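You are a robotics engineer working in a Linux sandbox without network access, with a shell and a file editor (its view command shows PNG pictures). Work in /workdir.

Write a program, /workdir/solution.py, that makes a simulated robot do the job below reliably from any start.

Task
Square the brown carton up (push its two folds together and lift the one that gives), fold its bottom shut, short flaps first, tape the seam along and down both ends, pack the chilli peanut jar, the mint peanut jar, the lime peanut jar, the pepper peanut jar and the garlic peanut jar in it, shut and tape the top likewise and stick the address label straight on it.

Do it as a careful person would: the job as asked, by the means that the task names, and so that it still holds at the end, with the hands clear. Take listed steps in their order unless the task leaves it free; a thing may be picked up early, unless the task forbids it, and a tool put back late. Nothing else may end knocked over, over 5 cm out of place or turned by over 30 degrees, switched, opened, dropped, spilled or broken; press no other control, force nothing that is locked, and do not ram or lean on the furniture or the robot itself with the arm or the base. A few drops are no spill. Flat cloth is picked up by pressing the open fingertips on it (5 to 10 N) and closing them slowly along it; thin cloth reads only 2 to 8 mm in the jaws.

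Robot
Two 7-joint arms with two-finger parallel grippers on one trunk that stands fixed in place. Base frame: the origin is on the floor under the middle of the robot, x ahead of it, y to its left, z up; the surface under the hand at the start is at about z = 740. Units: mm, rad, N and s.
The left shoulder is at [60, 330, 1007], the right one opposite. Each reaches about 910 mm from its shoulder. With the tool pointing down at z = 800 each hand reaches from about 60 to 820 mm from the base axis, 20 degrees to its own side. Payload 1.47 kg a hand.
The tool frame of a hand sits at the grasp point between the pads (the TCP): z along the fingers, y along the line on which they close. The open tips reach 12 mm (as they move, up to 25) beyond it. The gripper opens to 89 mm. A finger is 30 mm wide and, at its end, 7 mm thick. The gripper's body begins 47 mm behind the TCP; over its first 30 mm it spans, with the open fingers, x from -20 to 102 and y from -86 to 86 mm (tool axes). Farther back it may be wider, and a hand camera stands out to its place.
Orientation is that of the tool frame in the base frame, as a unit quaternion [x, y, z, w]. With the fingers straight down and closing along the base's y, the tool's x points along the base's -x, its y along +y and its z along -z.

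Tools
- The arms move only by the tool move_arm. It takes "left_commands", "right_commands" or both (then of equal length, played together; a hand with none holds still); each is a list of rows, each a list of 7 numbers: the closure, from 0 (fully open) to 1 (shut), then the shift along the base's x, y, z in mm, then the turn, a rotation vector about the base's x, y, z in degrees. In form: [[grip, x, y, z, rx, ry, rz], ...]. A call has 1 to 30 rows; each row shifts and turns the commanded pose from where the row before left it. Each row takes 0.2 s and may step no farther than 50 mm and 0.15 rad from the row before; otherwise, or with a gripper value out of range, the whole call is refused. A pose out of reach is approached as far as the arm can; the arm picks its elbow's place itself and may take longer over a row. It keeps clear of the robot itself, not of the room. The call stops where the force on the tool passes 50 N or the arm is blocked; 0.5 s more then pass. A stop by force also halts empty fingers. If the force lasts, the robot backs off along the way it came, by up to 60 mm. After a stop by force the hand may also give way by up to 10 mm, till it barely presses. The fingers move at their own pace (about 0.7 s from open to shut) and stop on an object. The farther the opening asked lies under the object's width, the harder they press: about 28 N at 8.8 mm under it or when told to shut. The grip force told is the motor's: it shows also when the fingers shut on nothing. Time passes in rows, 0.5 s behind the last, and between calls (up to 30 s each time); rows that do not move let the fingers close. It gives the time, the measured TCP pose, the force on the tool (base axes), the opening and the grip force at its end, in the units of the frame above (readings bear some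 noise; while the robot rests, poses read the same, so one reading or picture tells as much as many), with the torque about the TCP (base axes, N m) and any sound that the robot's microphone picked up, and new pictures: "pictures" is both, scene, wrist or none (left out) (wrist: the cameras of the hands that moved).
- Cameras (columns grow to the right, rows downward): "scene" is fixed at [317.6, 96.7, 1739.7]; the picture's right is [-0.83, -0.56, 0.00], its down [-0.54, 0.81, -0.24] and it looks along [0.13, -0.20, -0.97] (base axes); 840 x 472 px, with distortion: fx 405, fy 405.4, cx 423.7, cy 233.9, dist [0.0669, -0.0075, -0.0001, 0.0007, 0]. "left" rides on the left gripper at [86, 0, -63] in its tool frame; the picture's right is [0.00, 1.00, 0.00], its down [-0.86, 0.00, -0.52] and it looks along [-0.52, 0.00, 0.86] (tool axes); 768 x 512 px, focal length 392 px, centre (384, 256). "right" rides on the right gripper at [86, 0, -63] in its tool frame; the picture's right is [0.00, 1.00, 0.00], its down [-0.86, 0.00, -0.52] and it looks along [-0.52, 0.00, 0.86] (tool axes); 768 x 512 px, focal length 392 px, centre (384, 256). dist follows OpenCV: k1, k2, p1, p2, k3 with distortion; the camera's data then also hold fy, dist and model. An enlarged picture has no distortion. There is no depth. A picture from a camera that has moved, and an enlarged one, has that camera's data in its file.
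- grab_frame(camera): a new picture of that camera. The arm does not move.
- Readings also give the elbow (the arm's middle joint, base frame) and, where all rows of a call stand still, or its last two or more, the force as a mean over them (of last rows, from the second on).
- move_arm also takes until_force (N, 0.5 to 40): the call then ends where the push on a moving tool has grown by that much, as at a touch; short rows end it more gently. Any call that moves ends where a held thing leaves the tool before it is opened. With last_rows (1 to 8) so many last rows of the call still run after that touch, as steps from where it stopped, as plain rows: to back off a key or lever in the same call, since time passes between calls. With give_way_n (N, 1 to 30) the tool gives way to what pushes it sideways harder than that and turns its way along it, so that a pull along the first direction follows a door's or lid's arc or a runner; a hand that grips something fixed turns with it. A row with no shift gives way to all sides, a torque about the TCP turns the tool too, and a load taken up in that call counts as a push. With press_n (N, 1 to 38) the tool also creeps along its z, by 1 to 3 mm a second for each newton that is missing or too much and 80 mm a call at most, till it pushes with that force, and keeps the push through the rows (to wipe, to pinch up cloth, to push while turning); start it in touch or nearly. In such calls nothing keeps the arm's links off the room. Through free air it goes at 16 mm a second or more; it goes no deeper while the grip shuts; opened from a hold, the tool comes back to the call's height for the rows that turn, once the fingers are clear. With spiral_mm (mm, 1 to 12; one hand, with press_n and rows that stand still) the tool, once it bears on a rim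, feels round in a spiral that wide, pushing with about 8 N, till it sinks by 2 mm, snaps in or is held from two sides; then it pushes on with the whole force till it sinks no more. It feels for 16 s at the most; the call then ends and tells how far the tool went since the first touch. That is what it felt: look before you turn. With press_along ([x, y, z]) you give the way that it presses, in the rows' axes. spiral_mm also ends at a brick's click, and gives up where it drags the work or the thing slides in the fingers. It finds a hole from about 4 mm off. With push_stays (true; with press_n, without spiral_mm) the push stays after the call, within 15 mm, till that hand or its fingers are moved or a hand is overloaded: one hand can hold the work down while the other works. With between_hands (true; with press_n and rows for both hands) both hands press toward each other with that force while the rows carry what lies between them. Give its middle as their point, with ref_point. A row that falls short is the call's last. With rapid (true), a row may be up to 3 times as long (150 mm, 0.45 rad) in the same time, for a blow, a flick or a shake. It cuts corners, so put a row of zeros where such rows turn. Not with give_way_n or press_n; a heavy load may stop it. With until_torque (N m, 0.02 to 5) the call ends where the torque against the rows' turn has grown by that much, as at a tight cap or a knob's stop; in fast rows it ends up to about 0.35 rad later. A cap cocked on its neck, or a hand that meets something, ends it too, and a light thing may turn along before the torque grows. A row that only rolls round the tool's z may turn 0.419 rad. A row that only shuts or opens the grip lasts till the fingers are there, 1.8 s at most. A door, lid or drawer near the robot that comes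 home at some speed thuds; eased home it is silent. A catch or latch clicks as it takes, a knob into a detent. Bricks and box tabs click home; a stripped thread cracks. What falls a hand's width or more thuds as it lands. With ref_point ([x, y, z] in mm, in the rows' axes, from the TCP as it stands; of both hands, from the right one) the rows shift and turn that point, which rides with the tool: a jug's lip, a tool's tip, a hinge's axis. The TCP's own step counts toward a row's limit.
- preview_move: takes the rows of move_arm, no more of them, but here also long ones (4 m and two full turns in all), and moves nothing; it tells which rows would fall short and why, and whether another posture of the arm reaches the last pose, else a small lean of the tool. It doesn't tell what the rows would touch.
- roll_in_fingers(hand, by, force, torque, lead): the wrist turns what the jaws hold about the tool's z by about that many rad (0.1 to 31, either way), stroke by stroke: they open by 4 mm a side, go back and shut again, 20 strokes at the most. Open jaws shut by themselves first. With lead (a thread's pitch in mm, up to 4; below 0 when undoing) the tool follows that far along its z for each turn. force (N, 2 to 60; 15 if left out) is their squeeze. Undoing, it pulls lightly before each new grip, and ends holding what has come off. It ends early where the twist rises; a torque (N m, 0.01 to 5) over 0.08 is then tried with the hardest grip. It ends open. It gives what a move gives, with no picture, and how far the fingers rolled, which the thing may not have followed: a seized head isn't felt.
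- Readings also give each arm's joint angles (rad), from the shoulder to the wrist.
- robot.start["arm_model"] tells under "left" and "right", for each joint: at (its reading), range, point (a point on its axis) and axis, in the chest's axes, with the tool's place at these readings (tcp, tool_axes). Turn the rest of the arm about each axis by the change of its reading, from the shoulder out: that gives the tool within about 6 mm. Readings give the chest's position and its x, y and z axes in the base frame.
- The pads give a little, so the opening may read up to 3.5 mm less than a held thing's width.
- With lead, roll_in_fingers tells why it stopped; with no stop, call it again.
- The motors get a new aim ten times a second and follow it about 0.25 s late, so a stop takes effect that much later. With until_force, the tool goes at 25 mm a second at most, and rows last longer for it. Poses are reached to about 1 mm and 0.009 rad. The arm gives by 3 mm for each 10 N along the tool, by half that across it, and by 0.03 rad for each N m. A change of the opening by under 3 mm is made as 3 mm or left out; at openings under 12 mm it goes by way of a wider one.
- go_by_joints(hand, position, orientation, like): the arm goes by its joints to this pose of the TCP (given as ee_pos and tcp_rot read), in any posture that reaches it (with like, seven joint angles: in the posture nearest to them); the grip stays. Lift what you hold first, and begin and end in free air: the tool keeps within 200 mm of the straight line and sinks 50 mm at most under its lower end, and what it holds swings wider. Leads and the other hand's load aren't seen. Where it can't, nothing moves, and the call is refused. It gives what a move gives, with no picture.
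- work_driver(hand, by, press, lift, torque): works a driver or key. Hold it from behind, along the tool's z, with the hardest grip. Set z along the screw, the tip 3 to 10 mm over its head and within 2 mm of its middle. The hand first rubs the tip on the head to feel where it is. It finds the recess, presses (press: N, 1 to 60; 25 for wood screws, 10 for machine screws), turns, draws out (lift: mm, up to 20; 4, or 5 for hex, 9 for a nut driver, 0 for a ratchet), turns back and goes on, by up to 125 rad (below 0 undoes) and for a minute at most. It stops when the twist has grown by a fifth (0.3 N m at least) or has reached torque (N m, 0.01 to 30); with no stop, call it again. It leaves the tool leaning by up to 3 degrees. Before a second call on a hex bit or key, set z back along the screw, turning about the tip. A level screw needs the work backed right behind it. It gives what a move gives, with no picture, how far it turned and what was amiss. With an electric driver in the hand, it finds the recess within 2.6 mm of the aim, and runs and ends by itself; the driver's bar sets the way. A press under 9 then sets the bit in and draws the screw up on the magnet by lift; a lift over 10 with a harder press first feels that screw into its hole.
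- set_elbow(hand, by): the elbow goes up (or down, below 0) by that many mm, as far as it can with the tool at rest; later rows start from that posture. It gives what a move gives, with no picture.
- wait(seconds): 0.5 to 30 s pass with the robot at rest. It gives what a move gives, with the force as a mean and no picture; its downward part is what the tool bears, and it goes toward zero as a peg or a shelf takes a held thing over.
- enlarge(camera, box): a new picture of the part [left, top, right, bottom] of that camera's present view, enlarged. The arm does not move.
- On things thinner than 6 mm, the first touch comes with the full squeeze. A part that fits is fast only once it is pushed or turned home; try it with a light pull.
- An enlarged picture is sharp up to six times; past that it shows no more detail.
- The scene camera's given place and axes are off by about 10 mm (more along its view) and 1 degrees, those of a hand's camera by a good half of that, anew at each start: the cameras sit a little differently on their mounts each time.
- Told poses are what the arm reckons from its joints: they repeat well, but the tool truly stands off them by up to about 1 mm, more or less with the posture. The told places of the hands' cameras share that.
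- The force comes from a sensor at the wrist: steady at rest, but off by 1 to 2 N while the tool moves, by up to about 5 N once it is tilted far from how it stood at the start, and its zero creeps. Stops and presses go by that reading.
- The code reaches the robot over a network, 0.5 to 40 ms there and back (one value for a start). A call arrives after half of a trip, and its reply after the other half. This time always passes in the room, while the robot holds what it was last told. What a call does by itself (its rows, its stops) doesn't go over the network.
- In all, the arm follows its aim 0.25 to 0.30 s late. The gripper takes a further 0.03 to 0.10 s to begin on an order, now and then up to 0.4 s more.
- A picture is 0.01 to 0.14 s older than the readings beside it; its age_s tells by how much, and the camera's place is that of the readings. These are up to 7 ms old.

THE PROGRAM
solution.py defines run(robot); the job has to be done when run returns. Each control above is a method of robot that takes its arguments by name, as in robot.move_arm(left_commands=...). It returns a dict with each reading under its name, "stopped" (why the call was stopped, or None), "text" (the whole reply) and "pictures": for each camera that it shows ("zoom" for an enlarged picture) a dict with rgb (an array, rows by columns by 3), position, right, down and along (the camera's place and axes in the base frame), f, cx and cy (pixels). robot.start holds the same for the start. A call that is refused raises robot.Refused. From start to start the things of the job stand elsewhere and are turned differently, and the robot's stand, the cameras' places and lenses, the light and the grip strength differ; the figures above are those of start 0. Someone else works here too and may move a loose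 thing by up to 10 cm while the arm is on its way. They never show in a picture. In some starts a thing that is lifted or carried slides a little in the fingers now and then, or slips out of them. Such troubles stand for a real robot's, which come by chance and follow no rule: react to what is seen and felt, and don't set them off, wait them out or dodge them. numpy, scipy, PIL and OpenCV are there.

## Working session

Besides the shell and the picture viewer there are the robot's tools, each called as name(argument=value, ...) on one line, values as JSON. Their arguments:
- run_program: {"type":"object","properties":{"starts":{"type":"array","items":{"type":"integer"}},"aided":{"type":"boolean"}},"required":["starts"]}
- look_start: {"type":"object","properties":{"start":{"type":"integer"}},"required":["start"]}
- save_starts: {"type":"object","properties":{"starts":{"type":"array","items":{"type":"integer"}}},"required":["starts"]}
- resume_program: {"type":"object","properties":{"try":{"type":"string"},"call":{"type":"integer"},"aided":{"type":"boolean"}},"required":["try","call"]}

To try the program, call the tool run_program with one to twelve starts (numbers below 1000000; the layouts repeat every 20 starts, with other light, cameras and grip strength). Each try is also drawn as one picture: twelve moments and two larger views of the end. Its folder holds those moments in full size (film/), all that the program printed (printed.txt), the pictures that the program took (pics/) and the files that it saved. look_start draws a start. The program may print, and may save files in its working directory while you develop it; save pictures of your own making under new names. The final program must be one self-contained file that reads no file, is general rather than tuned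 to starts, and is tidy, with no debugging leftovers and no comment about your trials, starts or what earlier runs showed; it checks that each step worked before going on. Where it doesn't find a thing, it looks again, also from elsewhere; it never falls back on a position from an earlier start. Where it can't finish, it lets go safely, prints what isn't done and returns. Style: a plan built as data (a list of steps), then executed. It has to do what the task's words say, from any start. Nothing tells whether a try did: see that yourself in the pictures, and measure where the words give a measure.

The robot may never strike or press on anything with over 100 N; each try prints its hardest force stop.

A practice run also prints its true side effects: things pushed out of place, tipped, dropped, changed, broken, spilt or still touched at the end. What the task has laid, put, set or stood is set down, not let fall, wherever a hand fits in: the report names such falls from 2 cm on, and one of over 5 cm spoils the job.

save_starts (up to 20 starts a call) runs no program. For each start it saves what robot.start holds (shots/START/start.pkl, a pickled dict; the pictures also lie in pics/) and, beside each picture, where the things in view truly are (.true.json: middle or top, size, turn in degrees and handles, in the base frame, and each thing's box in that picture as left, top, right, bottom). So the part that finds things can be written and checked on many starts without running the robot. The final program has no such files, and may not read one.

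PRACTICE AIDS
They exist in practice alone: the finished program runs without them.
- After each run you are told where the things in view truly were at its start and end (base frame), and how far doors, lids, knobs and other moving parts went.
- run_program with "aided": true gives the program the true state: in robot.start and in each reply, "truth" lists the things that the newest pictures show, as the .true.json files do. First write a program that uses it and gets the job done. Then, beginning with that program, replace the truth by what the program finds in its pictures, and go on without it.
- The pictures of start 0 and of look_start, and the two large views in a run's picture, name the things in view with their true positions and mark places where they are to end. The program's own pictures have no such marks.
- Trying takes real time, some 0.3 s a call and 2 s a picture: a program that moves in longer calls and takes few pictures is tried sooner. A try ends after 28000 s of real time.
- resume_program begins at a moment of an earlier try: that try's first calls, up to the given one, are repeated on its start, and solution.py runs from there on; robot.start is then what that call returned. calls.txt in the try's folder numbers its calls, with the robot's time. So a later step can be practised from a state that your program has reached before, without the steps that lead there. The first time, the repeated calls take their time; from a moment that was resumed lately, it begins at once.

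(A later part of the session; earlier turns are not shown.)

```bash
cd /workdir; cat my/p2_d.py; cat runs/071_start27/log.txt | cut -c1-220 | head -30;  cat runs/071_start30/log.txt | cut -c1-250
```

```text
# ---------------------------------------------------------------- the label
# The label's own axes, from its middle: x along it, away from the end that overhangs the feeder.

PANEL, PINCH = 38.0, 20.0     # the label bends in thirds; the fingertips end this far from the first bend
LEVEL = V((0, 0, 1), (1, 0, 0), (0, 1, 0))    # fingers along x, closing vertically, camera toward +y
ON_FEEDER, HANGING = (20, 0, 0), (20, 35, 40)     # how steeply the thirds slope down, from the fingers on
LAYING = [HANGING, (23, 28, 24), (26, 18, 9), (30, 6, 0)]
LABEL_PLACE = V(0, -45, LID + 2)     # on the near long flap, in the carton's axes


def bent(slopes):
    """Points along the label from the fingertips to its far end, which stays where it is when the label lies flat."""
    steps = [length * V(cos(a), 0, -sin(a)) for length, a in zip((PINCH, PANEL, PANEL), slopes)]
    return V(1.5 * PANEL, 0, 0) - np.cumsum([V(0, 0, 0)] + steps[::-1], 0)[::-1]


def holding_label(frame, slopes, skew, shift=(0, 0, 0), opening=0):
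    return frame.hand(bent(slopes)[0] + shift, ry(slopes[0]) @ rz(skew) @ LEVEL, opening)


def eye_on(target, distance, yaw, pitch):
    """The pose from which a hand's camera looks at the target, along the yaw and by the pitch off the vertical."""
    R = rz(yaw) @ ry(CAMERA_TILT - pitch) @ DOWN
    return Pose(target - R @ (CAMERA + distance * V(-sin(CAMERA_TILT), 0, cos(CAMERA_TILT))), R, 0)


def find_long_edges(view, carton):
    """The shut carton's frame, set midway between the long edges of its top."""
    logs = cv2.GaussianBlur(view.logs, (0, 0), 1)
    steps = np.minimum(np.linalg.norm(cv2.Sobel(logs, -1, 1, 0) + 1j * cv2.Sobel(logs, -1, 0, 1), axis=2), 1.5)
    (left, a), (right, b) = [view.trace(steps, carton.shifted(0, s * (SHORT + 2), LID), 9) for s in (1, -1)]
    print('   edges', carton.local(left.origin), left.yaw, carton.local(right.origin), right.yaw, round(a, 2), round(b, 2))  #dev
    return left.toward(right, 0.5).at_height(carton.origin[2])


def best_skew(label, carton):
    """The least turn of the hand against the label that keeps the wrist clear of the carton."""
    def room(skew):
        pose = holding_label(label, ON_FEEDER, skew)
        axis = carton.local(pose.p - np.outer(range(50, 280, 10), pose.R[:, 2]))
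        return np.linalg.norm(np.maximum(np.abs(axis[:, :2]) - (LONG, SHORT), 0), axis=1).min()

    return max(range(0, -41, -4), key=lambda skew: min(room(skew), 65))


def take_label(job):
    """Pinches the label's free end and peels it off the feeder, while the right camera watches."""
    arms = job.arms

    def ready(label):
        job.skew = best_skew(label, job.carton)
        return dict(left=[holding_label(label, ON_FEEDER, job.skew, (-35, 0, 80), 36)],
                    right=[eye_on(label.origin, 270, 70, 48)])

    poses = ready(job.label)
    arms.rise('left', TABLE + 260)
    arms.swing('left', poses['left'][0].shifted(90 * UP), POSTURES['with label'])
    arms.swing('right', poses['right'][0], POSTURES['at feeder'])
    label = job.label = job.close_in(LABEL, job.label, ready, eyes=['right'])
    print('skew', job.skew)  #dev
    arms.move('left', *[holding_label(label, ON_FEEDER, job.skew, shift, 36) for shift in ((-40, 0, 30), (-35, 0, 0))], step=15)
    arms.move('left', holding_label(label, ON_FEEDER, job.skew, (-2, 0, 0), 36), step=8, rest=1)
    arms.set_jaws('left', 0)
    arms.holds['left'] = LABEL.name
    arms.move('left', holding_label(label, (20, 20, 20), job.skew, (0, 0, 12)), step=5)
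    arms.move('left', holding_label(label, (20, 20, 20), job.skew, (-10, 0, 90)), step=20, rest=1)
    show(arms, 'label up', ['left'])  #dev
    if LABEL.locate(job.look('right'), label, 12, 0)[1] > LABEL.least_fit and not DRY:
        arms.holds['left'] = None
        raise Missed('the label is still on the feeder')


def stick_label(job):
    """Lays the label down from its far end, holds that with the right hand and draws the left hand out."""
    arms = job.arms
    arms.move('right', arms.aim['right'].shifted(V(-30, -80, 40)))
    arms.swing('right', eye_on(job.carton.point(0, -20, 0), 280, job.carton.yaw + 180, 32), POSTURES['over label'])
    job.carton = job.find(standing(job.carton, LID), job.carton, 'right')
    job.carton = find_long_edges(*job.look('right'), job.carton)
    place = aim = job.carton.shifted(*LABEL_PLACE)

    hover = 14 * UP
    hanging = Shape(LABEL.name, [('white', np.vstack([bent(HANGING) + hover + (0, y, 0) for y in (-46, 46)]))], 8)
    arms.go(left=[holding_label(aim, HANGING, job.skew, 45 * UP)],
            right=[eye_on(place.point(-10, 0, 40), 240, place.yaw + 180, 42)], step=25, turn=5)
    for _ in range(3):
        arms.move('left', holding_label(aim, HANGING, job.skew, hover), step=15, rest=2)
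        seen = job.find(hanging, place, 'right', reach=24, swing=20)
        snap(job, 'hanging', place)  #dev
        off, turn = place.local(seen.origin), seen.yaw - place.yaw
        if abs(off[1]) < 2.5 and abs(turn) < 1:
            break
        aim = Frame(place.origin + rz(-turn) @ (aim.origin - seen.origin), aim.yaw - turn)
    arms.move('left', *[holding_label(aim, slopes, job.skew) for slopes in LAYING], step=4, turn=2, rest=1)

    arms.move('right', place.hand((55, 0, 90), AHEAD), place.hand((PANEL, 0, 12), AHEAD), step=20)
    arms.bear_down('right', 20, 7)
    arms.holds['left'] = None
    arms.move('left', holding_label(aim, LAYING[-1], job.skew, (0, 0, 3), 14))
    arms.move('left', holding_label(aim, LAYING[-1], job.skew, (-35, 0, 3), 14), step=4)
    arms.move('left', holding_label(aim, LAYING[-1], job.skew, (-70, 0, 45)), step=20)
    job.label = place


def rub_label(job):
    """Rubs the whole label down from its far end on, while the left hand holds the carton, and checks how it lies."""
    arms, place = job.arms, job.label
    arms.move('left', *[job.carton.hand((-88, 62, z), ry(40) @ LEVEL) for z in (60, 25)], step=25, turn=5)
    arms.bear_down('left', 25, 12)
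    arms.press('right', -UP, 7)
    depth = place.local(arms.aim['right'].p)[2] - tips(0)
    lanes = [(x, side * 38 * (-1) ** k, depth) for k, x in enumerate((42, 21, 0, -21, -42)) for side in (1, -1)]
    for ends in zip(lanes[::2], lanes[1::2]):
        arms.move('right', *[place.hand(p, AHEAD) for p in ends], step=8, rest=1)
        show(arms, 'rubbed', K=place)  #dev
    arms.go(**{h: [arms.aim[h].shifted(25 * UP)] for h in HANDS}, step=15)
    arms.go(left=[arms.aim['left'].shifted(job.carton.R @ V(-40, 60, 90))],
            right=[eye_on(place.origin, 260, place.yaw + 180, 30)], rest=1)
    seen = job.find(LABEL, place, 'right', reach=24, swing=20)
    snap(job, 'stuck', place)  #dev
    if abs(seen.yaw - place.yaw) > 4 or np.linalg.norm(seen.origin - place.origin) > 15:
        raise Failed('the label does not lie straight at its place')
   mount [-1.06, 4.48, -7.06, 0.01, 0.28, 0.06] 278 [ 0.  -0.2  0.   0.2]
   mount [-7.25, -7.24, -2.12, -0.07, -0.15, -0.29] 310 [ 0.1 -0.2 -0.   0.2]
[7] see flat carton [ 497.2 -157.8  740. ] 1.8 fit 0.98 moved 25 err [-2.8 -0.8  0. ] 0.8 7.5s
[7] see tape gun [ 411.  -524.1  769. ] -13.5 fit 0.87 moved 16 err [-0.9 -0.4  0. ] 0.5 10.2s
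[7] see address label [682.8  86.3 815. ] 6.2 fit 0.73 moved 15 err [-0.2  0.4  0. ] 0.2 2.6s
[7] see chilli jar [370. 176. 750.] 0.0 fit 0.89 moved 101 err [1. 0. 0.] 0.0 0.3s
[7] see mint jar [405.  80. 750.] 0.0 fit 0.85 moved 74 err [1. 1. 0.] 0.0 0.5s
[7] see lime jar [461. 166. 750.] 0.0 fit 0.87 moved 36 err [0. 1. 0.] 0.0 0.5s
[7] see pepper jar [496.  69. 750.] 0.0 fit 0.80 moved 71 err [1. 0. 0.] 0.0 0.6s
[7] see garlic jar [552. 155. 750.] 0.0 fit 0.81 moved 95 err [0. 1. 0.] 0.0 0.2s
== 0 find the things 7 t 13 [0.35, 0.38, 0.01, 1.3, 0.02, 1.38, -0.33] [0.01, 0.21, -0.32, 1.59, 0.46, 1.3, -1.46]
[14] see flat carton [ 500.9 -154.   740. ] 1.5 fit 0.81 moved 5 err [0.9 3.  0. ] 0.5 0.7s
   [17 move_arm] stopped in row 3 (right hand): the force on the tool passed its limit at 61 N (the readings are from after the stop)
FAILED open the flat carton | stopped in row 3 (right hand): the force on the tool passed its limit at 61 N (the readings are from after the stop); the commanded pose is now the measured one
[17]  l p[497.9 -25.9 783.6] F[-0.3 -0.5 -0.4] w0.0 r p[ 519.6 -477.1  811. ] F[  5.4   0.1 -35.4] w0.0
   q [0.61, 0.65, 0.14, 1.67, -0.28, 0.99, 0.93] [0.09, 0.25, -0.32, 2.28, -0.47, 0.56, 1.73]
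   [20] carton [500, -157, 742] yaw -89 tilt 0 in [455, -158, 838]  Lb=0 Lt=0 Rt=-0 Bw=178 Lw=2 Rw=2
Stopped: stopped in row 3 (right hand): the force on the tool passed its limit at 61 N (the readings are from after the stop); the commanded pose is now the measured one.
Not done: open the flat carton; stand it bottom up; square the carton for shutting its bottom; fold its bottom shut; take the tape gun; tape its bottom; put the tape gun back; turn it over; draw it near the jars; make ro
   mount [-1.32, -6.2, -6.33, -0.27, 0.4, -0.51] 384 [ 0.  -0.1 -0.1  0.1]
   mount [3.02, -5.2, -13.6, -0.03, -0.54, -0.08] 366 [ 0.2 -0.   0.   0.1]
[7] see flat carton [ 476.4 -151.6  740. ] 24.7 fit 0.98 moved 12 err [-1.7 -2.1  0. ] -0.3 6.7s
[7] see tape gun [ 398.8 -553.   769. ] -6.4 fit 0.79 moved 17 err [-0. -1.  0.] 0.6 8.6s
[7] see address label [694.3 106.3 815. ] -23.7 fit 0.85 moved 8 err [ 0.6 -0.5  0. ] 0.3 2.7s
[7] see chilli jar [373. 174. 750.] 0.0 fit 0.87 moved 97 err [ 1. -1.  0.] 0.0 0.5s
[7] see mint jar [412.  79. 750.] 0.0 fit 0.84 moved 70 err [ 1. -1.  0.] 0.0 0.5s
[7] see lime jar [463. 167. 750.] 0.0 fit 0.86 moved 37 err [-1. -1.  0.] 0.0 0.3s
[7] see pepper jar [502.  73. 750.] 0.0 fit 0.80 moved 71 err [-1.  0.  0.] 0.0 0.2s
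[7] see garlic jar [556. 160. 750.] 0.0 fit 0.80 moved 101 err [ 0. -1.  0.] 0.0 0.3s
== 0 find the things 7 t 12 [0.36, 0.38, 0.01, 1.29, 0.02, 1.39, -0.33] [0.02, 0.22, -0.34, 1.58, 0.46, 1.31, -1.46]
[14] see flat carton [ 477.5 -145.5  740. ] 25.2 fit 0.78 moved 6 err [1.9 3.  0. ] 0.2 0.7s
[18] squeeze 7.0 l p[  0.8 118.1  26.6] F[-1.5 12.   5.2] w0.0 r p[  -2.  -313.1   32.4] F[  0.3 -10.5  -0.1] w0.0
[19] squeeze 10.0 l p[  0.9 117.7  26.6] F[-1.7 17.9  9.3] w0.0 r p[  -2.6 -313.    32.7] F[  0.  -14.9  -0.7] w0.0
[28] along -2.4 l p[  0.7  27.7 257.2] F[0.5 1.3 6.3] w0.0 r p[   0.6 -196.5   28.7] F[-0.6 -3.3 -0.1] w0.0
   [31 move_arm] stopped in row 5 (right hand): touch
== 1 open the flat carton 41 t 78 [0.62, 0.18, 0.19, 1.71, -0.04, 1.29, 1.26] [-0.1, 0.07, 0.18, 1.9, 0.51, 1.41, 1.07]
[47] half 94.0 l p[ -4.9 119.9   7.6] F[-1.   5.8  1.5] w0.0 r p[  -5.7 -121.9    6.3] F[ 0.2 -5.2 -0.6] w0.0
[48] half 93.3 l p[ -4.9 119.7   7.6] F[-0.9  7.1  2. ] w0.0 r p[  -6.1 -121.7    6.4] F[ 0.3 -6.6 -1. ] w0.0
   [49 move_arm] the left forearm leant on something, up to 33 N | stopped in row 16 (left hand): the arm was blocked (forearm on something outside)
FAILED stand it bottom up | stopped in row 16 (left hand): the arm was blocked (forearm on something outside); the commanded pose is now the measured one
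[49]  l p[482.3 -81.7 944.1] F[-0.1  2.4 -0.6] w0.0 r p[ 522.7 -320.8  945.9] F[ 0.4 -2.9 -0.8] w0.0
   q [-0.62, 0.67, 1.33, 2.33, -0.23, -0.06, 0.74] [-0.55, 0.29, 0.19, 1.94, 0.81, 1.49, -0.92]
   [52] carton [485, -105, 936] yaw -166 tilt 88 in [465, -206, 963]  Bb=0 Fb=-0 Lb=0 Rb=0 Bt=0 Ft=-0 Lt=0 Rt=0 Bw=91 Lw=89 Rw=89
Stopped: stopped in row 16 (left hand): the arm was blocked (forearm on something outside); the commanded pose is now the measured one.
   [53 move_arm] the left forearm leant on something, up to 24 N
   [54 move_arm] the left forearm leant on something, up to 20 N
   [55 move_arm] the left forearm leant on something, up to 52 N | stopped in row 2 (left hand): the arm was blocked (forearm on something outside)
Not done: stand it bottom up; square the carton for shutting its bottom; fold its bottom shut; take the tape gun; tape its bottom; put the tape gun back; turn it over; draw it near the jars; make room for packing; pack the chilli peanut jar; pack the
```

View /workdir/runs/071_start20/film.png

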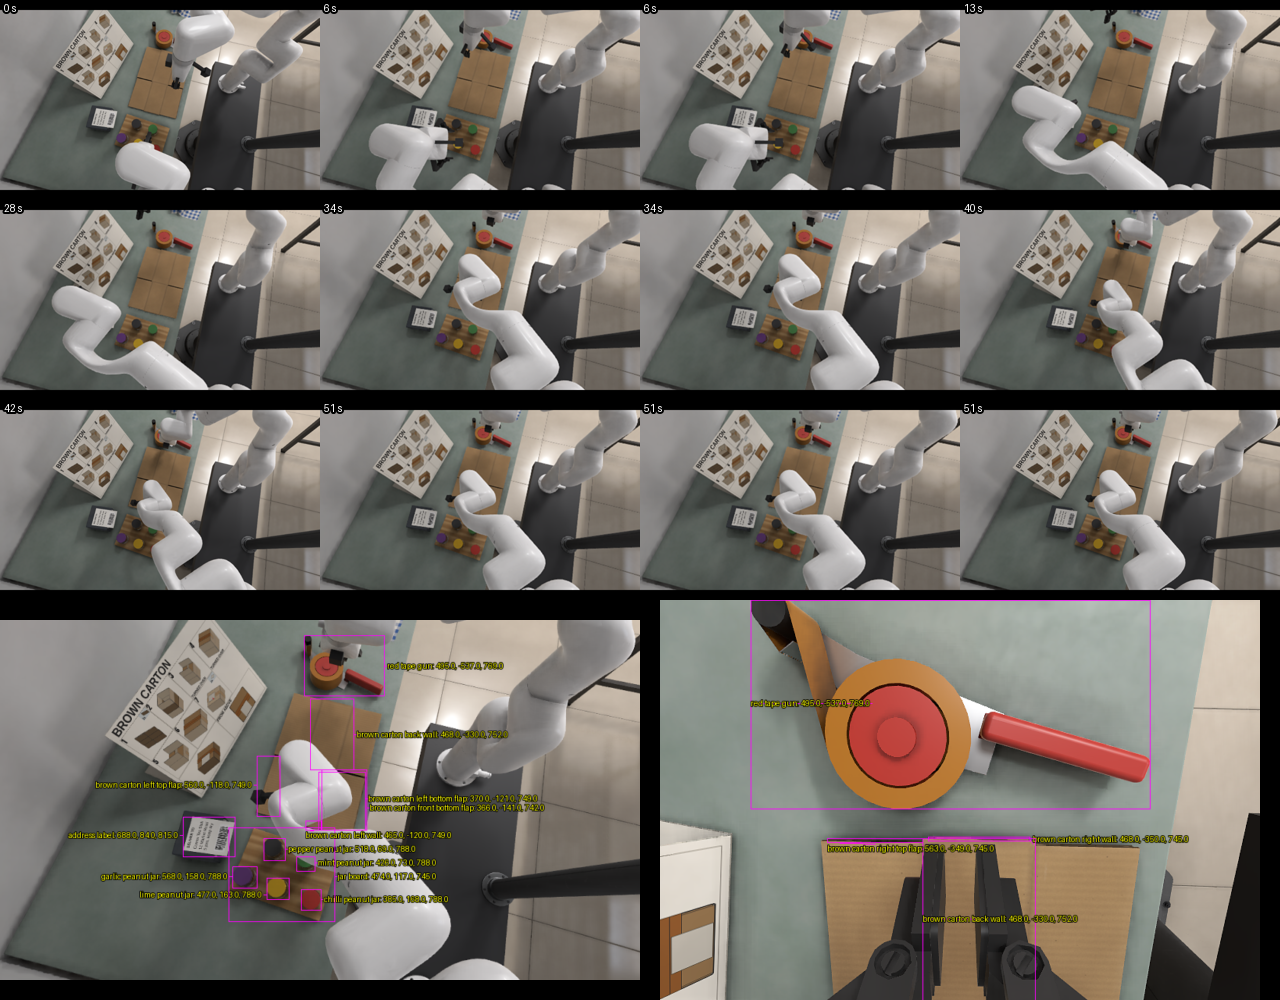

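View /workdir/runs/071_start30/film.png

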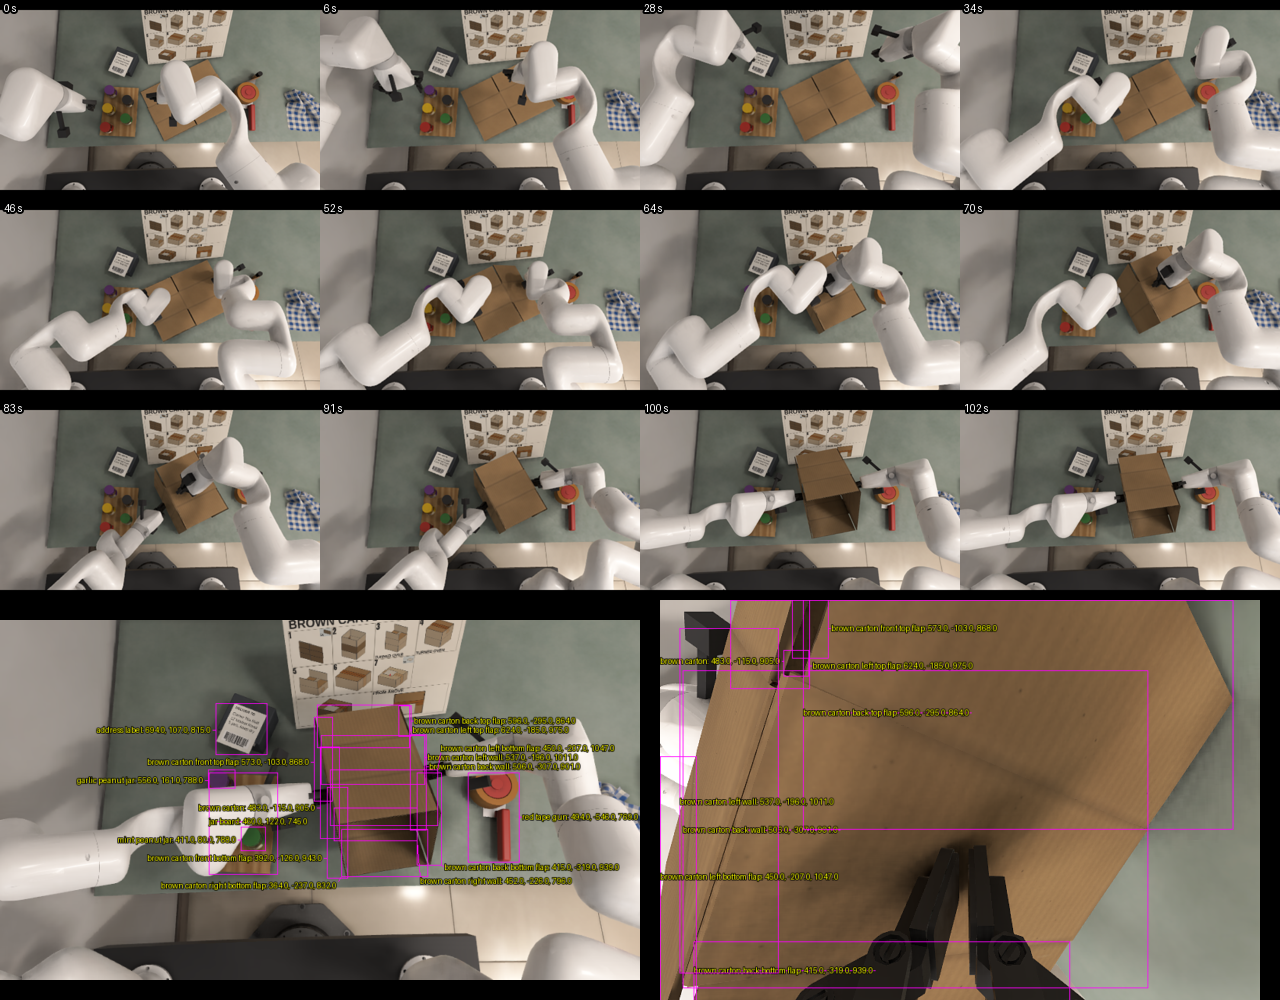

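```bash
cd /workdir; sed -n '/== 10/,$p' runs/071_start33/log.txt | cut -c1-260; cat my/kin.py
```

```text
== 10 make room for packing 194 t 373 [0.01, 0.27, 0.75, 1.68, 0.16, 1.44, -2.07] [-0.14, -0.31, 0.01, 2.19, 0.08, 1.14, -0.51]
   facing chilli 96.37698250539314 -165 8.8
[199] see chilli jar [375. 159. 750.] 0.0 fit 0.73 moved 2 err [-2.  0.  0.] 0.0 0.0s
[202] lifted l p[374.6 159.4 818.3] F[-0.1 -0.  -1.1] w52.1
[205] see carton [ 434.6 -136.6  838. ] -71.1 fit 0.94 moved 3 err [-3.5 -1.4  0. ] 0.9 0.4s
   [208 move_arm] stopped in row 13 (left hand): touch
[208] touch l p[ 460.9 -209.1  795.5] F[ 0.2 -0.1  1.1] w52.1
[212] see chilli jar [ 460.6 -210.5  748. ] 0.0 fit 0.76 moved 3 err [-0.4  0.5  1. ] 0.0 0.0s
== 11 pack the chilli peanut jar 212 t 406 [0.6, 0.5, 0.38, 1.35, -0.02, 1.05, 2.6] [-0.14, -0.31, 0.01, 2.19, 0.08, 1.14, -0.5]
   facing mint -55.623017494606856 -15 5.8
[216] see mint jar [429.  69. 750.] 0.0 fit 0.85 moved 1 err [ 1. -1.  0.] 0.0 0.0s
[219] lifted l p[428.5  69.3 818.2] F[-0.1  0.  -0.9] w52.1
   [221 go_by_joints] heard: thud | stopped (left hand): the held thing left the tool
Trying again: the mint jar has slipped out of the fingers.
   facing mint -55.623017494606856 -15 4.5
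[225] see mint jar [427.  63. 750.] 0.0 fit 0.85 moved 6 err [1. 0. 0.] 0.0 0.0s
[228] lifted l p[426.6  63.1 817.9] F[-0.1 -0.1 -0.9] w51.7
[231] see carton [ 434.9 -139.8  838. ] -70.1 fit 0.57 moved 1 err [-0.4 -2.1  0. ] 1.9 0.3s
   [234 move_arm] stopped in row 13 (left hand): touch
[234] touch l p[ 436.9 -138.5  794.5] F[ 0.3 -0.1  0.9] w51.7
[238] see mint jar [ 438.3 -142.7  748. ] 0.0 fit 0.83 moved 4 err [ 2.3 -3.7  3. ] 0.0 0.0s
== 12 pack the mint peanut jar 238 t 448 [0.49, 0.28, 0.45, 1.64, -0.13, 1.04, 0.01] [-0.14, -0.31, 0.01, 2.18, 0.08, 1.14, -0.5]
   facing lime -70.62301749460686 -120 12.5
[242] see lime jar [468. 162. 750.] 0.0 fit 0.85 moved 1 err [-1. -2.  0.] 0.0 0.0s
Trying again: the lime jar is not between the fingers.
   facing lime -70.62301749460686 -180 11.8
[251] see lime jar [397. 150. 750.] 0.0 fit 0.67 moved 72 err [-1.  0.  0.] 0.0 0.0s
   facing lime -70.62301749460686 -75 13.9
[256] see lime jar [398. 149. 750.] 0.0 fit 0.87 moved 1 err [ 0. -1.  0.] 0.0 0.0s
[259] lifted l p[397.3 148.8 818.3] F[-0.3 -0.1 -1. ] w52.1
   [260 move_arm] heard: thud | stopped in row 7 (left hand): the held thing left the tool
Trying again: the lime jar has slipped out of the fingers.
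   facing lime -70.62301749460686 -75 13.9
[264] see lime jar [288.  39. 750.] 0.0 fit 0.00 moved 156 err [ -22. -431.   22.] 0.0 0.0s
[266] see lime jar [288.  39. 750.] 0.0 fit 0.00 moved 156 err [ -22. -431.   22.] 0.0 0.0s
[268] see lime jar [288.  39. 750.] 0.0 fit 0.00 moved 156 err [ -22. -431.   22.] 0.0 0.0s
[270] see lime jar [288.  39. 750.] 0.0 fit 0.00 moved 156 err [ -22. -431.   22.] 0.0 0.0s
FAILED pack the lime peanut jar | the lime jar is not to be seen
[270]  l p[ 448.5  149.1 1007.5] F[ 0.   0.3 -0.4] w70.5 r p[ 474.6 -370.2 1038.2] F[ 0.  -0.1 -0.2] w56.0
   q [0.08, -0.26, 0.25, 2.22, 0.26, 1.08, -1.1] [-0.14, -0.31, 0.01, 2.18, 0.08, 1.14, -0.5]
   [273] carton [346, -173, 792] yaw 108 tilt 90  Lb=90 Bt=1 Ft=1 Lt=0 Rt=0 Lw=88 Rw=88
Stopped: the lime jar is not to be seen.
Not done: pack the lime peanut jar; pack the pepper peanut jar; pack the garlic peanut jar; square the carton for shutting its top; fold its top shut; take the tape gun; tape its top; put the tape gun back; peel the address label off its feeder; stick it on th
import numpy as np, cv2
from scipy.spatial.transform import Rotation as Rot
PT=np.array([[0,0,0],[0,0,0],[0,0,293],[52.5,0,293],[-25,0,635.5],[-25,0,635.5],[-101,0,732.5]],float)
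TCP=np.array([-101,0,882.3]); R0=np.diag([-1.,-1,1])
LO=np.array([-3.054,-2.024,-3.054,-0.052,-3.054,-1.658,-3.054]); HI=np.array([3.054,2.059,3.054,3.159,3.054,3.106,3.054])
def base(h): return np.array([60,330 if h=='left' else -330,1007.])
def axes(h):
    s=-1 if h=='left' else 1
    return np.array([[0,0,s],[0,1,0],[0,0,s],[0,1,0],[0,0,s],[0,1,0],[0,0,s]],float)
def rotm(a,t):
    K=np.array([[0,-a[2],a[1]],[a[2],0,-a[0]],[-a[1],a[0],0]]); return np.eye(3)+np.sin(t)*K+(1-np.cos(t))*K@K
def fk(h,q):
    R=np.eye(3);t=base(h);A=axes(h);F=[];P=[];W=[]
    for i in range(7):
        P.append(R@PT[i]+t);W.append(R@A[i])
        Ri=rotm(A[i],q[i]); t=t+R@(PT[i]-Ri@PT[i]);R=R@Ri;F.append((R,t))
    p=R@TCP+t;P=np.array(P);W=np.array(W)
    J=np.vstack([np.cross(W,p-P).T,W.T])
    return p,R@R0,J,F
def ik(h,p,R,q,it=60,pref=None,k=0.0):
    q=np.array(q,float)
    for _ in range(it):
        a,B,J,_F=fk(h,q); e=np.r_[(p-a)/300,Rot.from_matrix(R@B.T).as_rotvec()]; J=J.copy(); J[:3]/=300
        n=np.linalg.norm(e)
        if n<2e-4 and k==0: break
        if n>0.3: e*=0.3/n
        w=np.ones(7)
        for rep in range(3):
            Jw=J*w; Ji=Jw.T@np.linalg.inv(Jw@Jw.T+1e-4*np.eye(6)); dq=w*(Ji@e)
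            if k: dq+=w*((np.eye(7)-Ji@Jw)@(k*((pref if pref is not None else (LO+HI)/2)-q)))
            bad=((q+dq<LO)|(q+dq>HI))&(w>0)
            if not bad.any(): break
            w[bad]=0
        q=np.clip(q+dq,LO,HI)
    a,B,_J,_F=fk(h,q)
    return q,np.linalg.norm(p-a)+300*np.linalg.norm(Rot.from_matrix(R@B.T).as_rotvec())
# link, from, to, radius (zero pose coordinates)
CAPS=[(0,(0,0,-267),(0,0,0),50),(1,(0,0,0),(0,-90,0),50),(1,(0,-90,0),(0,-75,70),48),(1,(0,-75,70),(0,0,130),46),(1,(0,0,130),(0,0,200),46),
      (2,(0,0,200),(52.5,0,293),47),(3,(52.5,0,293),(52.5,80,293),46),(3,(52.5,80,293),(-25,40,370),45),(3,(-25,40,370),(-25,0,400),43),(3,(-25,0,400),(-25,0,480),42),
      (4,(-25,0,480),(-25,70,550),32),(4,(-25,70,550),(-25,82,635.5),34),(5,(-25,70,635.5),(-25,-10,635.5),39),(5,(-25,-5,635.5),(-101,0,630),39),(5,(-101,0,630),(-101,0,725),38)]
HAND=[((0,-17,-130),(0,17,-130),33),((0,-25,-70),(0,25,-70),27),((0,-22,-100),(0,22,-100),30),((95,0,-78),(95,0,-78),22),((90,0,-80),(35,0,-125),8),((-42,0,-95),(-42,0,-110),17)]
def caps(h,q,width=0):
    mirror=h=='right'
    p,R,J,F=fk(h,q);out=[]
    m=np.array([1,-1 if mirror else 1,1])
    for l,a,b,r in CAPS:
        Q,t=F[l]; out.append((Q@(m*a)+t,Q@(m*b)+t,r,l))
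    for a,b,r in HAND: out.append((R@np.array(a,float)+p,R@np.array(b,float)+p,r,7))
    e=12+12.5*np.sqrt(max(0,1-(width/89)**2))
    for s in (1,-1):
        for x in (-9,9): out.append((R@np.array([x,s*(width/2+5),e-6])+p,R@np.array([x,s*(width/2+7),e-50])+p,6,8))
        out.append((R@np.array([0,s*(width/2+9),e-50])+p,R@np.array([0,s*(44+width*0.38),-40-width*0.35])+p,9,8))
    return out

def seg_pts(cs,step=15):
    P=[];Rr=[];L=[]
    for a,b,r,l in cs:
        n=int(np.linalg.norm(b-a)/step)+2
        for t in np.linspace(0,1,n): P.append(a+(b-a)*t);Rr.append(r);L.append(l)
    return np.array(P),np.array(Rr),np.array(L)
def box_dist(P,c,half,R=np.eye(3)):
    q=np.abs((P-np.array(c,float))@R)-np.array(half,float)
_l=Rot.from_euler('y',20,degrees=True).as_matrix()
WORLD={'table':((650,-400,640),(355,950,100),np.eye(3)),'board':((460,120,745),(135,95,5),np.eye(3)),'feeder':((705,95,777),(65,85,38),np.eye(3)),
       'leaflet':((797,-220,872),(4,210,141),_l),'trunk':((40,0,640),(140,470,100),np.eye(3)),'wall':((500,590,1000),(1000,100,1000),np.eye(3)),'gun':((500,-530,770),(160,75,32),np.eye(3)),'mast':((-90,0,1200),(30,35,500),np.eye(3))}
def clear(h,q,width=0,extra={},minlink=1,maxlink=8):
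    P,r,L=seg_pts(caps(h,q,width)); k=(L>=minlink)&(L<=maxlink); P,r,L=P[k],r[k],L[k]; out={}
    for n,(c,hf,R) in {**WORLD,**extra}.items():
        d=box_dist(P,c,hf,R)-r; i=d.argmin(); out[n]=(round(d[i]),int(L[i]))
    return out
def self_clear(h,q,width=0):
    P,r,L=seg_pts(caps(h,q,width)); D=np.linalg.norm(P[:,None]-P[None],axis=2)-r[:,None]-r[None]
    m=((L[:,None]<=1)&(L[None]>=4))|((L[:,None]<=3)&(L[None]>=7))|((L[:,None]==4)&(L[None]>=7))
    return D[m].min()
def pair_clear(ql,qr,wl=0,wr=0):
    P,r,L=seg_pts(caps('left',ql,wl)); Q,s,M=seg_pts(caps('right',qr,wr))
    D=np.linalg.norm(P[:,None]-Q[None],axis=2)-r[:,None]-s[None]; i=np.unravel_index(D.argmin(),D.shape)
    return round(D.min()),int(L[i[0]]),int(M[i[1]])
def view(items,boxes,s=0.45):
    """three orthographic views; items: list of capsule lists"""
    ims=[]
    for eu,ev,ou,ov,W,H in (((0,-1,0),(-1,0,0),600,950,1400,1100),((0,-1,0),(0,0,-1),600,1600,1400,900),((1,0,0),(0,0,-1),150,1600,1150,900)):
        eu=np.array(eu);ev=np.array(ev);im=np.full((int(1100*s),int(W*s),3),255,np.uint8); dep=np.cross(eu,ev)
        f=lambda P:(int((P@eu+ou)*s),int((P@ev+ov)*s))
        for c,hf,R in boxes:
            C=[np.array(c)+R@(np.array(hf)*[i,j,k]) for i in(1,-1) for j in(1,-1) for k in(1,-1)]
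            for i in range(8):
                for j in (1,2,4):
                    if i^j>i: cv2.line(im,f(C[i]),f(C[i^j]),(0,90,160),1)
        for k,cs in enumerate(items):
            for a,b,r,l in sorted(cs,key=lambda c:-(c[0]+c[1])@dep):
                col=[(230,170,170),(170,170,230),(120,200,120)][k%3]
                cv2.line(im,f(a),f(b),(60,60,60),int(2*r*s)+2); cv2.line(im,f(a),f(b),col,max(1,int(2*r*s)))
        ims.append(im)
    return np.hstack(ims)
```

```bash
cd /workdir; grep -l "held thing left" runs/*/log.txt | tr '\n' ' '; echo; grep -H "held thing left" runs/*/log.txt | cut -c1-170; echo; for s in 32 35 37 38; do echo "--- $s"; grep -E "Trying|refused|leant|heard: [^r]|moved [0-9]{2,} |roller|seam|edges" runs/071_start$s/log.txt | grep -v "^\[7\]" | cut -c1-170; done
```

```text
runs/016_start15/log.txt runs/029_start15/log.txt runs/031_start15/log.txt runs/037_start15/log.txt runs/038_start15/log.txt runs/061_start16/log.txt runs/071_start33/log.txt 
runs/016_start15/log.txt:   [24 move_arm] stopped in row 6 (right hand): the held thing left the tool; the commanded pose is now the measured one
runs/029_start15/log.txt:   [18 move_arm] stopped in row 3 (left hand): the held thing left the tool; the commanded pose is now the measured one
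runs/031_start15/log.txt:   [6 move_arm] stopped in row 5 (right hand): the held thing left the tool; the commanded pose is now the measured one
runs/037_start15/log.txt:   [12 move_arm] stopped in row 5 (left hand): the held thing left the tool; the commanded pose is now the measured one
runs/038_start15/log.txt:   [3 move_arm] stopped in row 1 (left hand): the held thing left the tool; the commanded pose is now the measured one
runs/061_start16/log.txt:   [37 move_arm] heard: thud | stopped in row 9 (left hand): the held thing left the tool
runs/071_start33/log.txt:   [221 go_by_joints] heard: thud | stopped (left hand): the held thing left the tool
runs/071_start33/log.txt:   [260 move_arm] heard: thud | stopped in row 7 (left hand): the held thing left the tool

--- 32
   seam [ 0.  -5.   3.5] -1.5 0.371
[97] see roller [ 507.8 -150.5  968.5] -43.4 fit 0.87 moved 5  0.1s
   roller 0.87 aside 5.7 longer 3.1
[100] see roller [ 512.3 -155.9  968.5] -43.4 fit 0.98 moved 3  0.1s
   roller 0.98 aside -1.1 longer -1.6
   [128 move_arm] heard: snap
[146] see carton [ 512.8 -160.3  870. ] 45.7 fit 0.84 moved 11 err [-1.3 -5.7  0. ] -1.3 0.4s
   seam [0.  2.5 3.5] 0.75 0.365
[319] see roller [ 515.9 -146.2  873. ] -43.2 fit 0.89 moved 5  0.1s
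   roller 0.89 aside 4.9 longer 3.4
[322] see roller [ 520.9 -149.5  873. ] -43.2 fit 0.98 moved 2  0.1s
   roller 0.98 aside 0.6 longer -0.6
   [348 move_arm] heard: snap
[372] see address label [687.1 104.  815. ] 31.9 fit -0.93 moved 13 err [-1.1  1.8  0. ] -0.1 0.1s
   edges [ 0.  99.5  5. ] -43.364111844424656 [ -0.  -96.5   5. ] -43.114111844424656 1.07 0.9
--- 35
   seam [ 0.  -3.   3.5] -2.5 0.36
[101] see roller [ 510.2 -146.   968.5] -44.0 fit 0.79 moved 8  0.1s
   roller 0.79 aside 10.0 longer 4.1
[104] see roller [ 511.4 -154.7  968.5] -44.0 fit 0.98 moved 1  0.1s
   roller 0.98 aside -1.5 longer -0.6
   [134 move_arm] heard: snap
   refused it found no way there; nothing moved [0.64, 0.6, 0.45, 1.16, -0.56, 1.39, -1.7]
[271] see garlic jar [504. 177. 750.] 0.0 fit 0.87 moved 54 err [2. 0. 0.] 0.0 0.0s
   seam [-0.   4.   3.5] 0.0 0.357
[332] see roller [ 517.  -141.7  873. ] -43.0 fit 0.85 moved 6  0.1s
   roller 0.85 aside 8.3 longer 3.3
[335] see roller [ 518.2 -148.4  873. ] -43.0 fit 0.98 moved 1  0.1s
   roller 0.98 aside -0.5 longer -0.3
   [362 move_arm] heard: snap
[386] see address label [649.5  50.8 815. ] 0.1 fit -0.96 moved 39 err [ -7.5 -34.2   0. ] 0.1 0.1s
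   edges [ 0. 99.  5.] -43.742170256492216 [ -0.  -96.5   5. ] -43.242170256492216 1.06 0.99
--- 37
   seam [0.  0.  3.5] -2.25 0.34
[95] see roller [ 510.  -144.1  968.5] -43.9 fit 0.79 moved 8  0.1s
   roller 0.79 aside 8.6 longer 4.5
[98] see roller [ 517.5 -156.   968.5] -43.9 fit 0.98 moved 6  0.1s
   roller 0.98 aside -5.8 longer -3.0
[101] see roller [ 510.4 -149.4  968.5] -43.9 fit 0.95 moved 4  0.1s
   roller 0.95 aside 1.2 longer 2.1
   [130 move_arm] heard: snap
[197] see chilli jar [380. 139. 750.] 0.0 fit 0.73 moved 29 err [-2.  0.  0.] 0.0 0.1s
   seam [0.  1.  3.5] 0.5 0.363
[326] see roller [ 506.9 -144.4  873. ] -43.6 fit 0.79 moved 9  0.1s
   roller 0.79 aside 6.0 longer 5.4
[329] see roller [ 516.1 -152.4  873. ] -43.6 fit 0.98 moved 3  0.1s
   roller 0.98 aside -2.4 longer -1.6
   [356 move_arm] heard: snap
[380] see address label [671.9 116.1 815. ] 0.1 fit -0.76 moved 30 err [13.9 31.1  0. ] 0.1 0.1s
   edges [-0. 99.  5.] -43.6757694137245 [ -0. -98.   5.] -43.6757694137245 1.12 0.98
--- 38
   seam [ 0.  -4.5  3.5] -2.75 0.371
[100] see roller [ 506.1 -148.7  968.5] -43.9 fit 0.76 moved 8  0.1s
   roller 0.76 aside 8.5 longer 5.5
[103] see roller [ 513.7 -155.2  968.5] -43.9 fit 0.99 moved 4  0.1s
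   roller 0.99 aside 0.5 longer -1.7
   [130 move_arm] heard: snap
   refused it found no way there; nothing moved [0.65, 0.61, 0.45, 1.14, -0.57, 1.38, -1.72]
   seam [0.  1.5 3.5] 0.75 0.377
[322] see roller [ 522.2 -136.4  873. ] -42.6 fit 0.69 moved 18  0.1s
   roller 0.69 aside 23.9 longer 4.6
[325] see roller [ 514.5 -156.4  873. ] -42.6 fit 0.98 moved 3  0.1s
   roller 0.98 aside -3.7 longer -0.9
   [351 move_arm] heard: snap
[375] see address label [585.1  78.6 815. ] 0.1 fit -0.93 moved 83 err [-72.9  -5.4   0. ] 0.1 0.1s
   edges [-0. 99.  5.] -42.94884607345877 [  0. -96.   5.] -42.44884607345877 1.12 0.83
```

View /workdir/runs/071_start33/film.png

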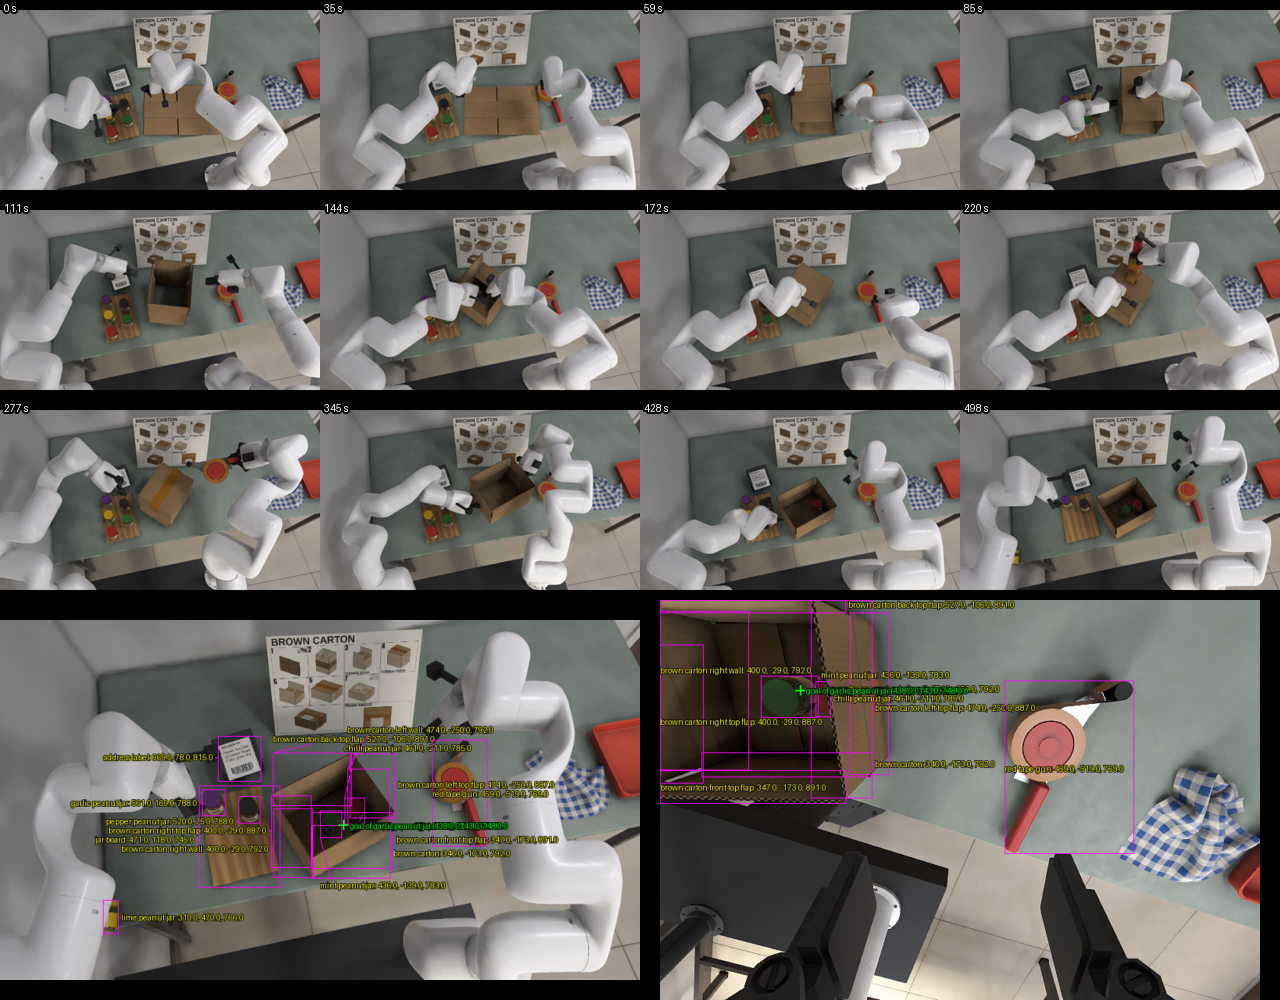

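```bash
cd /workdir; cut -c1-220 runs/061_start16/log.txt | head -50; sed -n '30,42p' runs/061_start16/calls.txt | cut -c1-200; sed -n '217,224p;257,263p' runs/071_start33/calls.txt | cut -c1-250; grep -l "pack the garlic peanut jar [0-9]" runs/*/log.txt | tr '\n' ' '; grep -c "lifted" runs/*/log.txt | grep -v ":0"
```

```text
   swing left [0.42, -0.08, 0.15, 1.92, 0.01, 1.31, 0.83] [0.53, -0.08, 0.05, 1.92, 0.0, 1.3, 0.84]
[5] see chilli jar [373.9 167.  750. ] 0.0 fit 0.92 moved 3 err [0.9 1.  0. ] 0.0 0.2s
jar chilli [373.9 167.  750. ] [ 45. -16.] 93.44976242189729
[7] gripped l p[373.6 166.9 814.2] F[-0.1 -0.1  0.5] w51.1
[8] lifted l p[373.5 167.2 834.8] F[ 0.  -0.1 -0.9] w51.1
[9] across l p[ 455.9 -204.1 1019.8] F[ 0.3 -0.1 -0.3] w51.1
   [12 move_arm] stopped in row 9 (left hand): touch
[12] touch True l p[ 455.4 -204.3  811.6] F[-0.3  0.5  1.4] w51.1
[16] see chilli jar [ 455.2 -206.   748. ] 0.0 fit 0.91 moved 2 err [-0.8  0.   1. ] 0.0 0.1s
[19] see mint jar [420.1  72.9 750. ] 0.0 fit 0.97 moved 1 err [ 1.1 -1.1  0. ] 0.0 0.1s
jar mint [420.1  72.9 750. ] [-15.  10.] -71.55023757810271
[21] gripped l p[419.3  73.  814.3] F[ 0.2 -0.2  0. ] w51.4
[22] lifted l p[419.7  72.6 834.2] F[ 0.3 -0.3 -1.2] w51.4
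[23] across l p[ 434.5 -139.4 1019.6] F[ 0.4  0.3 -0.9] w51.4
   [26 move_arm] stopped in row 9 (left hand): touch
[26] touch True l p[ 434.  -140.5  811.1] F[ 0.2 -0.   1. ] w51.4
[30] see mint jar [ 435.  -140.2  748. ] 0.0 fit 0.86 moved 1 err [-0.  -1.2  1. ] 0.0 0.1s
[33] see lime jar [465.8 163.3 750. ] 0.0 fit 0.90 moved 2 err [ 0.8 -2.7  0. ] 0.0 0.2s
jar lime [465.8 163.3 750. ] [-45. -15.] -71.55023757810271
[35] gripped l p[465.3 162.8 813.6] F[ 0.  -0.1  0.3] w51.4
[36] lifted l p[465.6 163.3 833.9] F[ 0.3  0.  -1.3] w51.4
   [37 move_arm] heard: thud | stopped in row 9 (left hand): the held thing left the tool
FAILED the lime jar has slipped
[37]  l p[ 460.2  137.5 1018.2] F[ 0.1 -0.4 -0.2] w0.0 r p[ 474.3 -369.7 1038.2] F[-0.1 -0.1 -0. ] w55.9
   q [0.34, 0.1, 0.17, 1.75, -0.1, 1.54, -0.31] [-0.12, -0.32, -0.0, 2.19, 0.07, 1.14, -0.51]
   [38] carton [344, -174, 792] yaw 109 tilt 90  Lb=90 Bt=1 Ft=1 Lt=0 Rt=0 Lw=88 Rw=88
30 58.7 s move_arm
31 59.6 s move_arm
32 60.5 s move_arm
33 61.7 s move_arm
34 63.4 s move_arm
35 65.2 s move_arm
36 66.9 s move_arm
37 68.2 s move_arm
38 70.0 s move_arm
39 71.9 s move_arm
40 73.4 s move_arm
41 76.2 s move_arm
42 77.2 s wait
217 415.7 s move_arm
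218 417.4 s move_arm
219 419.0 s move_arm
220 421.0 s move_arm
221 422.1 s go_by_joints
222 423.0 s go_by_joints
223 424.8 s move_arm
224 425.8 s wait
257 477.1 s move_arm
258 478.8 s move_arm
259 480.4 s move_arm
260 482.3 s move_arm
261 483.1 s go_by_joints
262 484.9 s move_arm
263 485.9 s wait
runs/071_start32/log.txt runs/071_start35/log.txt runs/071_start37/log.txt runs/071_start38/log.txt runs/014_start15/log.txt:1
runs/023_start15/log.txt:1
runs/024_start15/log.txt:1
runs/031_start15/log.txt:1
runs/049_start15/log.txt:5
runs/061_start16/log.txt:3
runs/063_start16/log.txt:3
runs/064_start16/log.txt:4
runs/064_start3/log.txt:4
runs/065_start3/log.txt:2
runs/071_start32/log.txt:5
runs/071_start33/log.txt:4
runs/071_start35/log.txt:5
runs/071_start37/log.txt:5
runs/071_start38/log.txt:5
```

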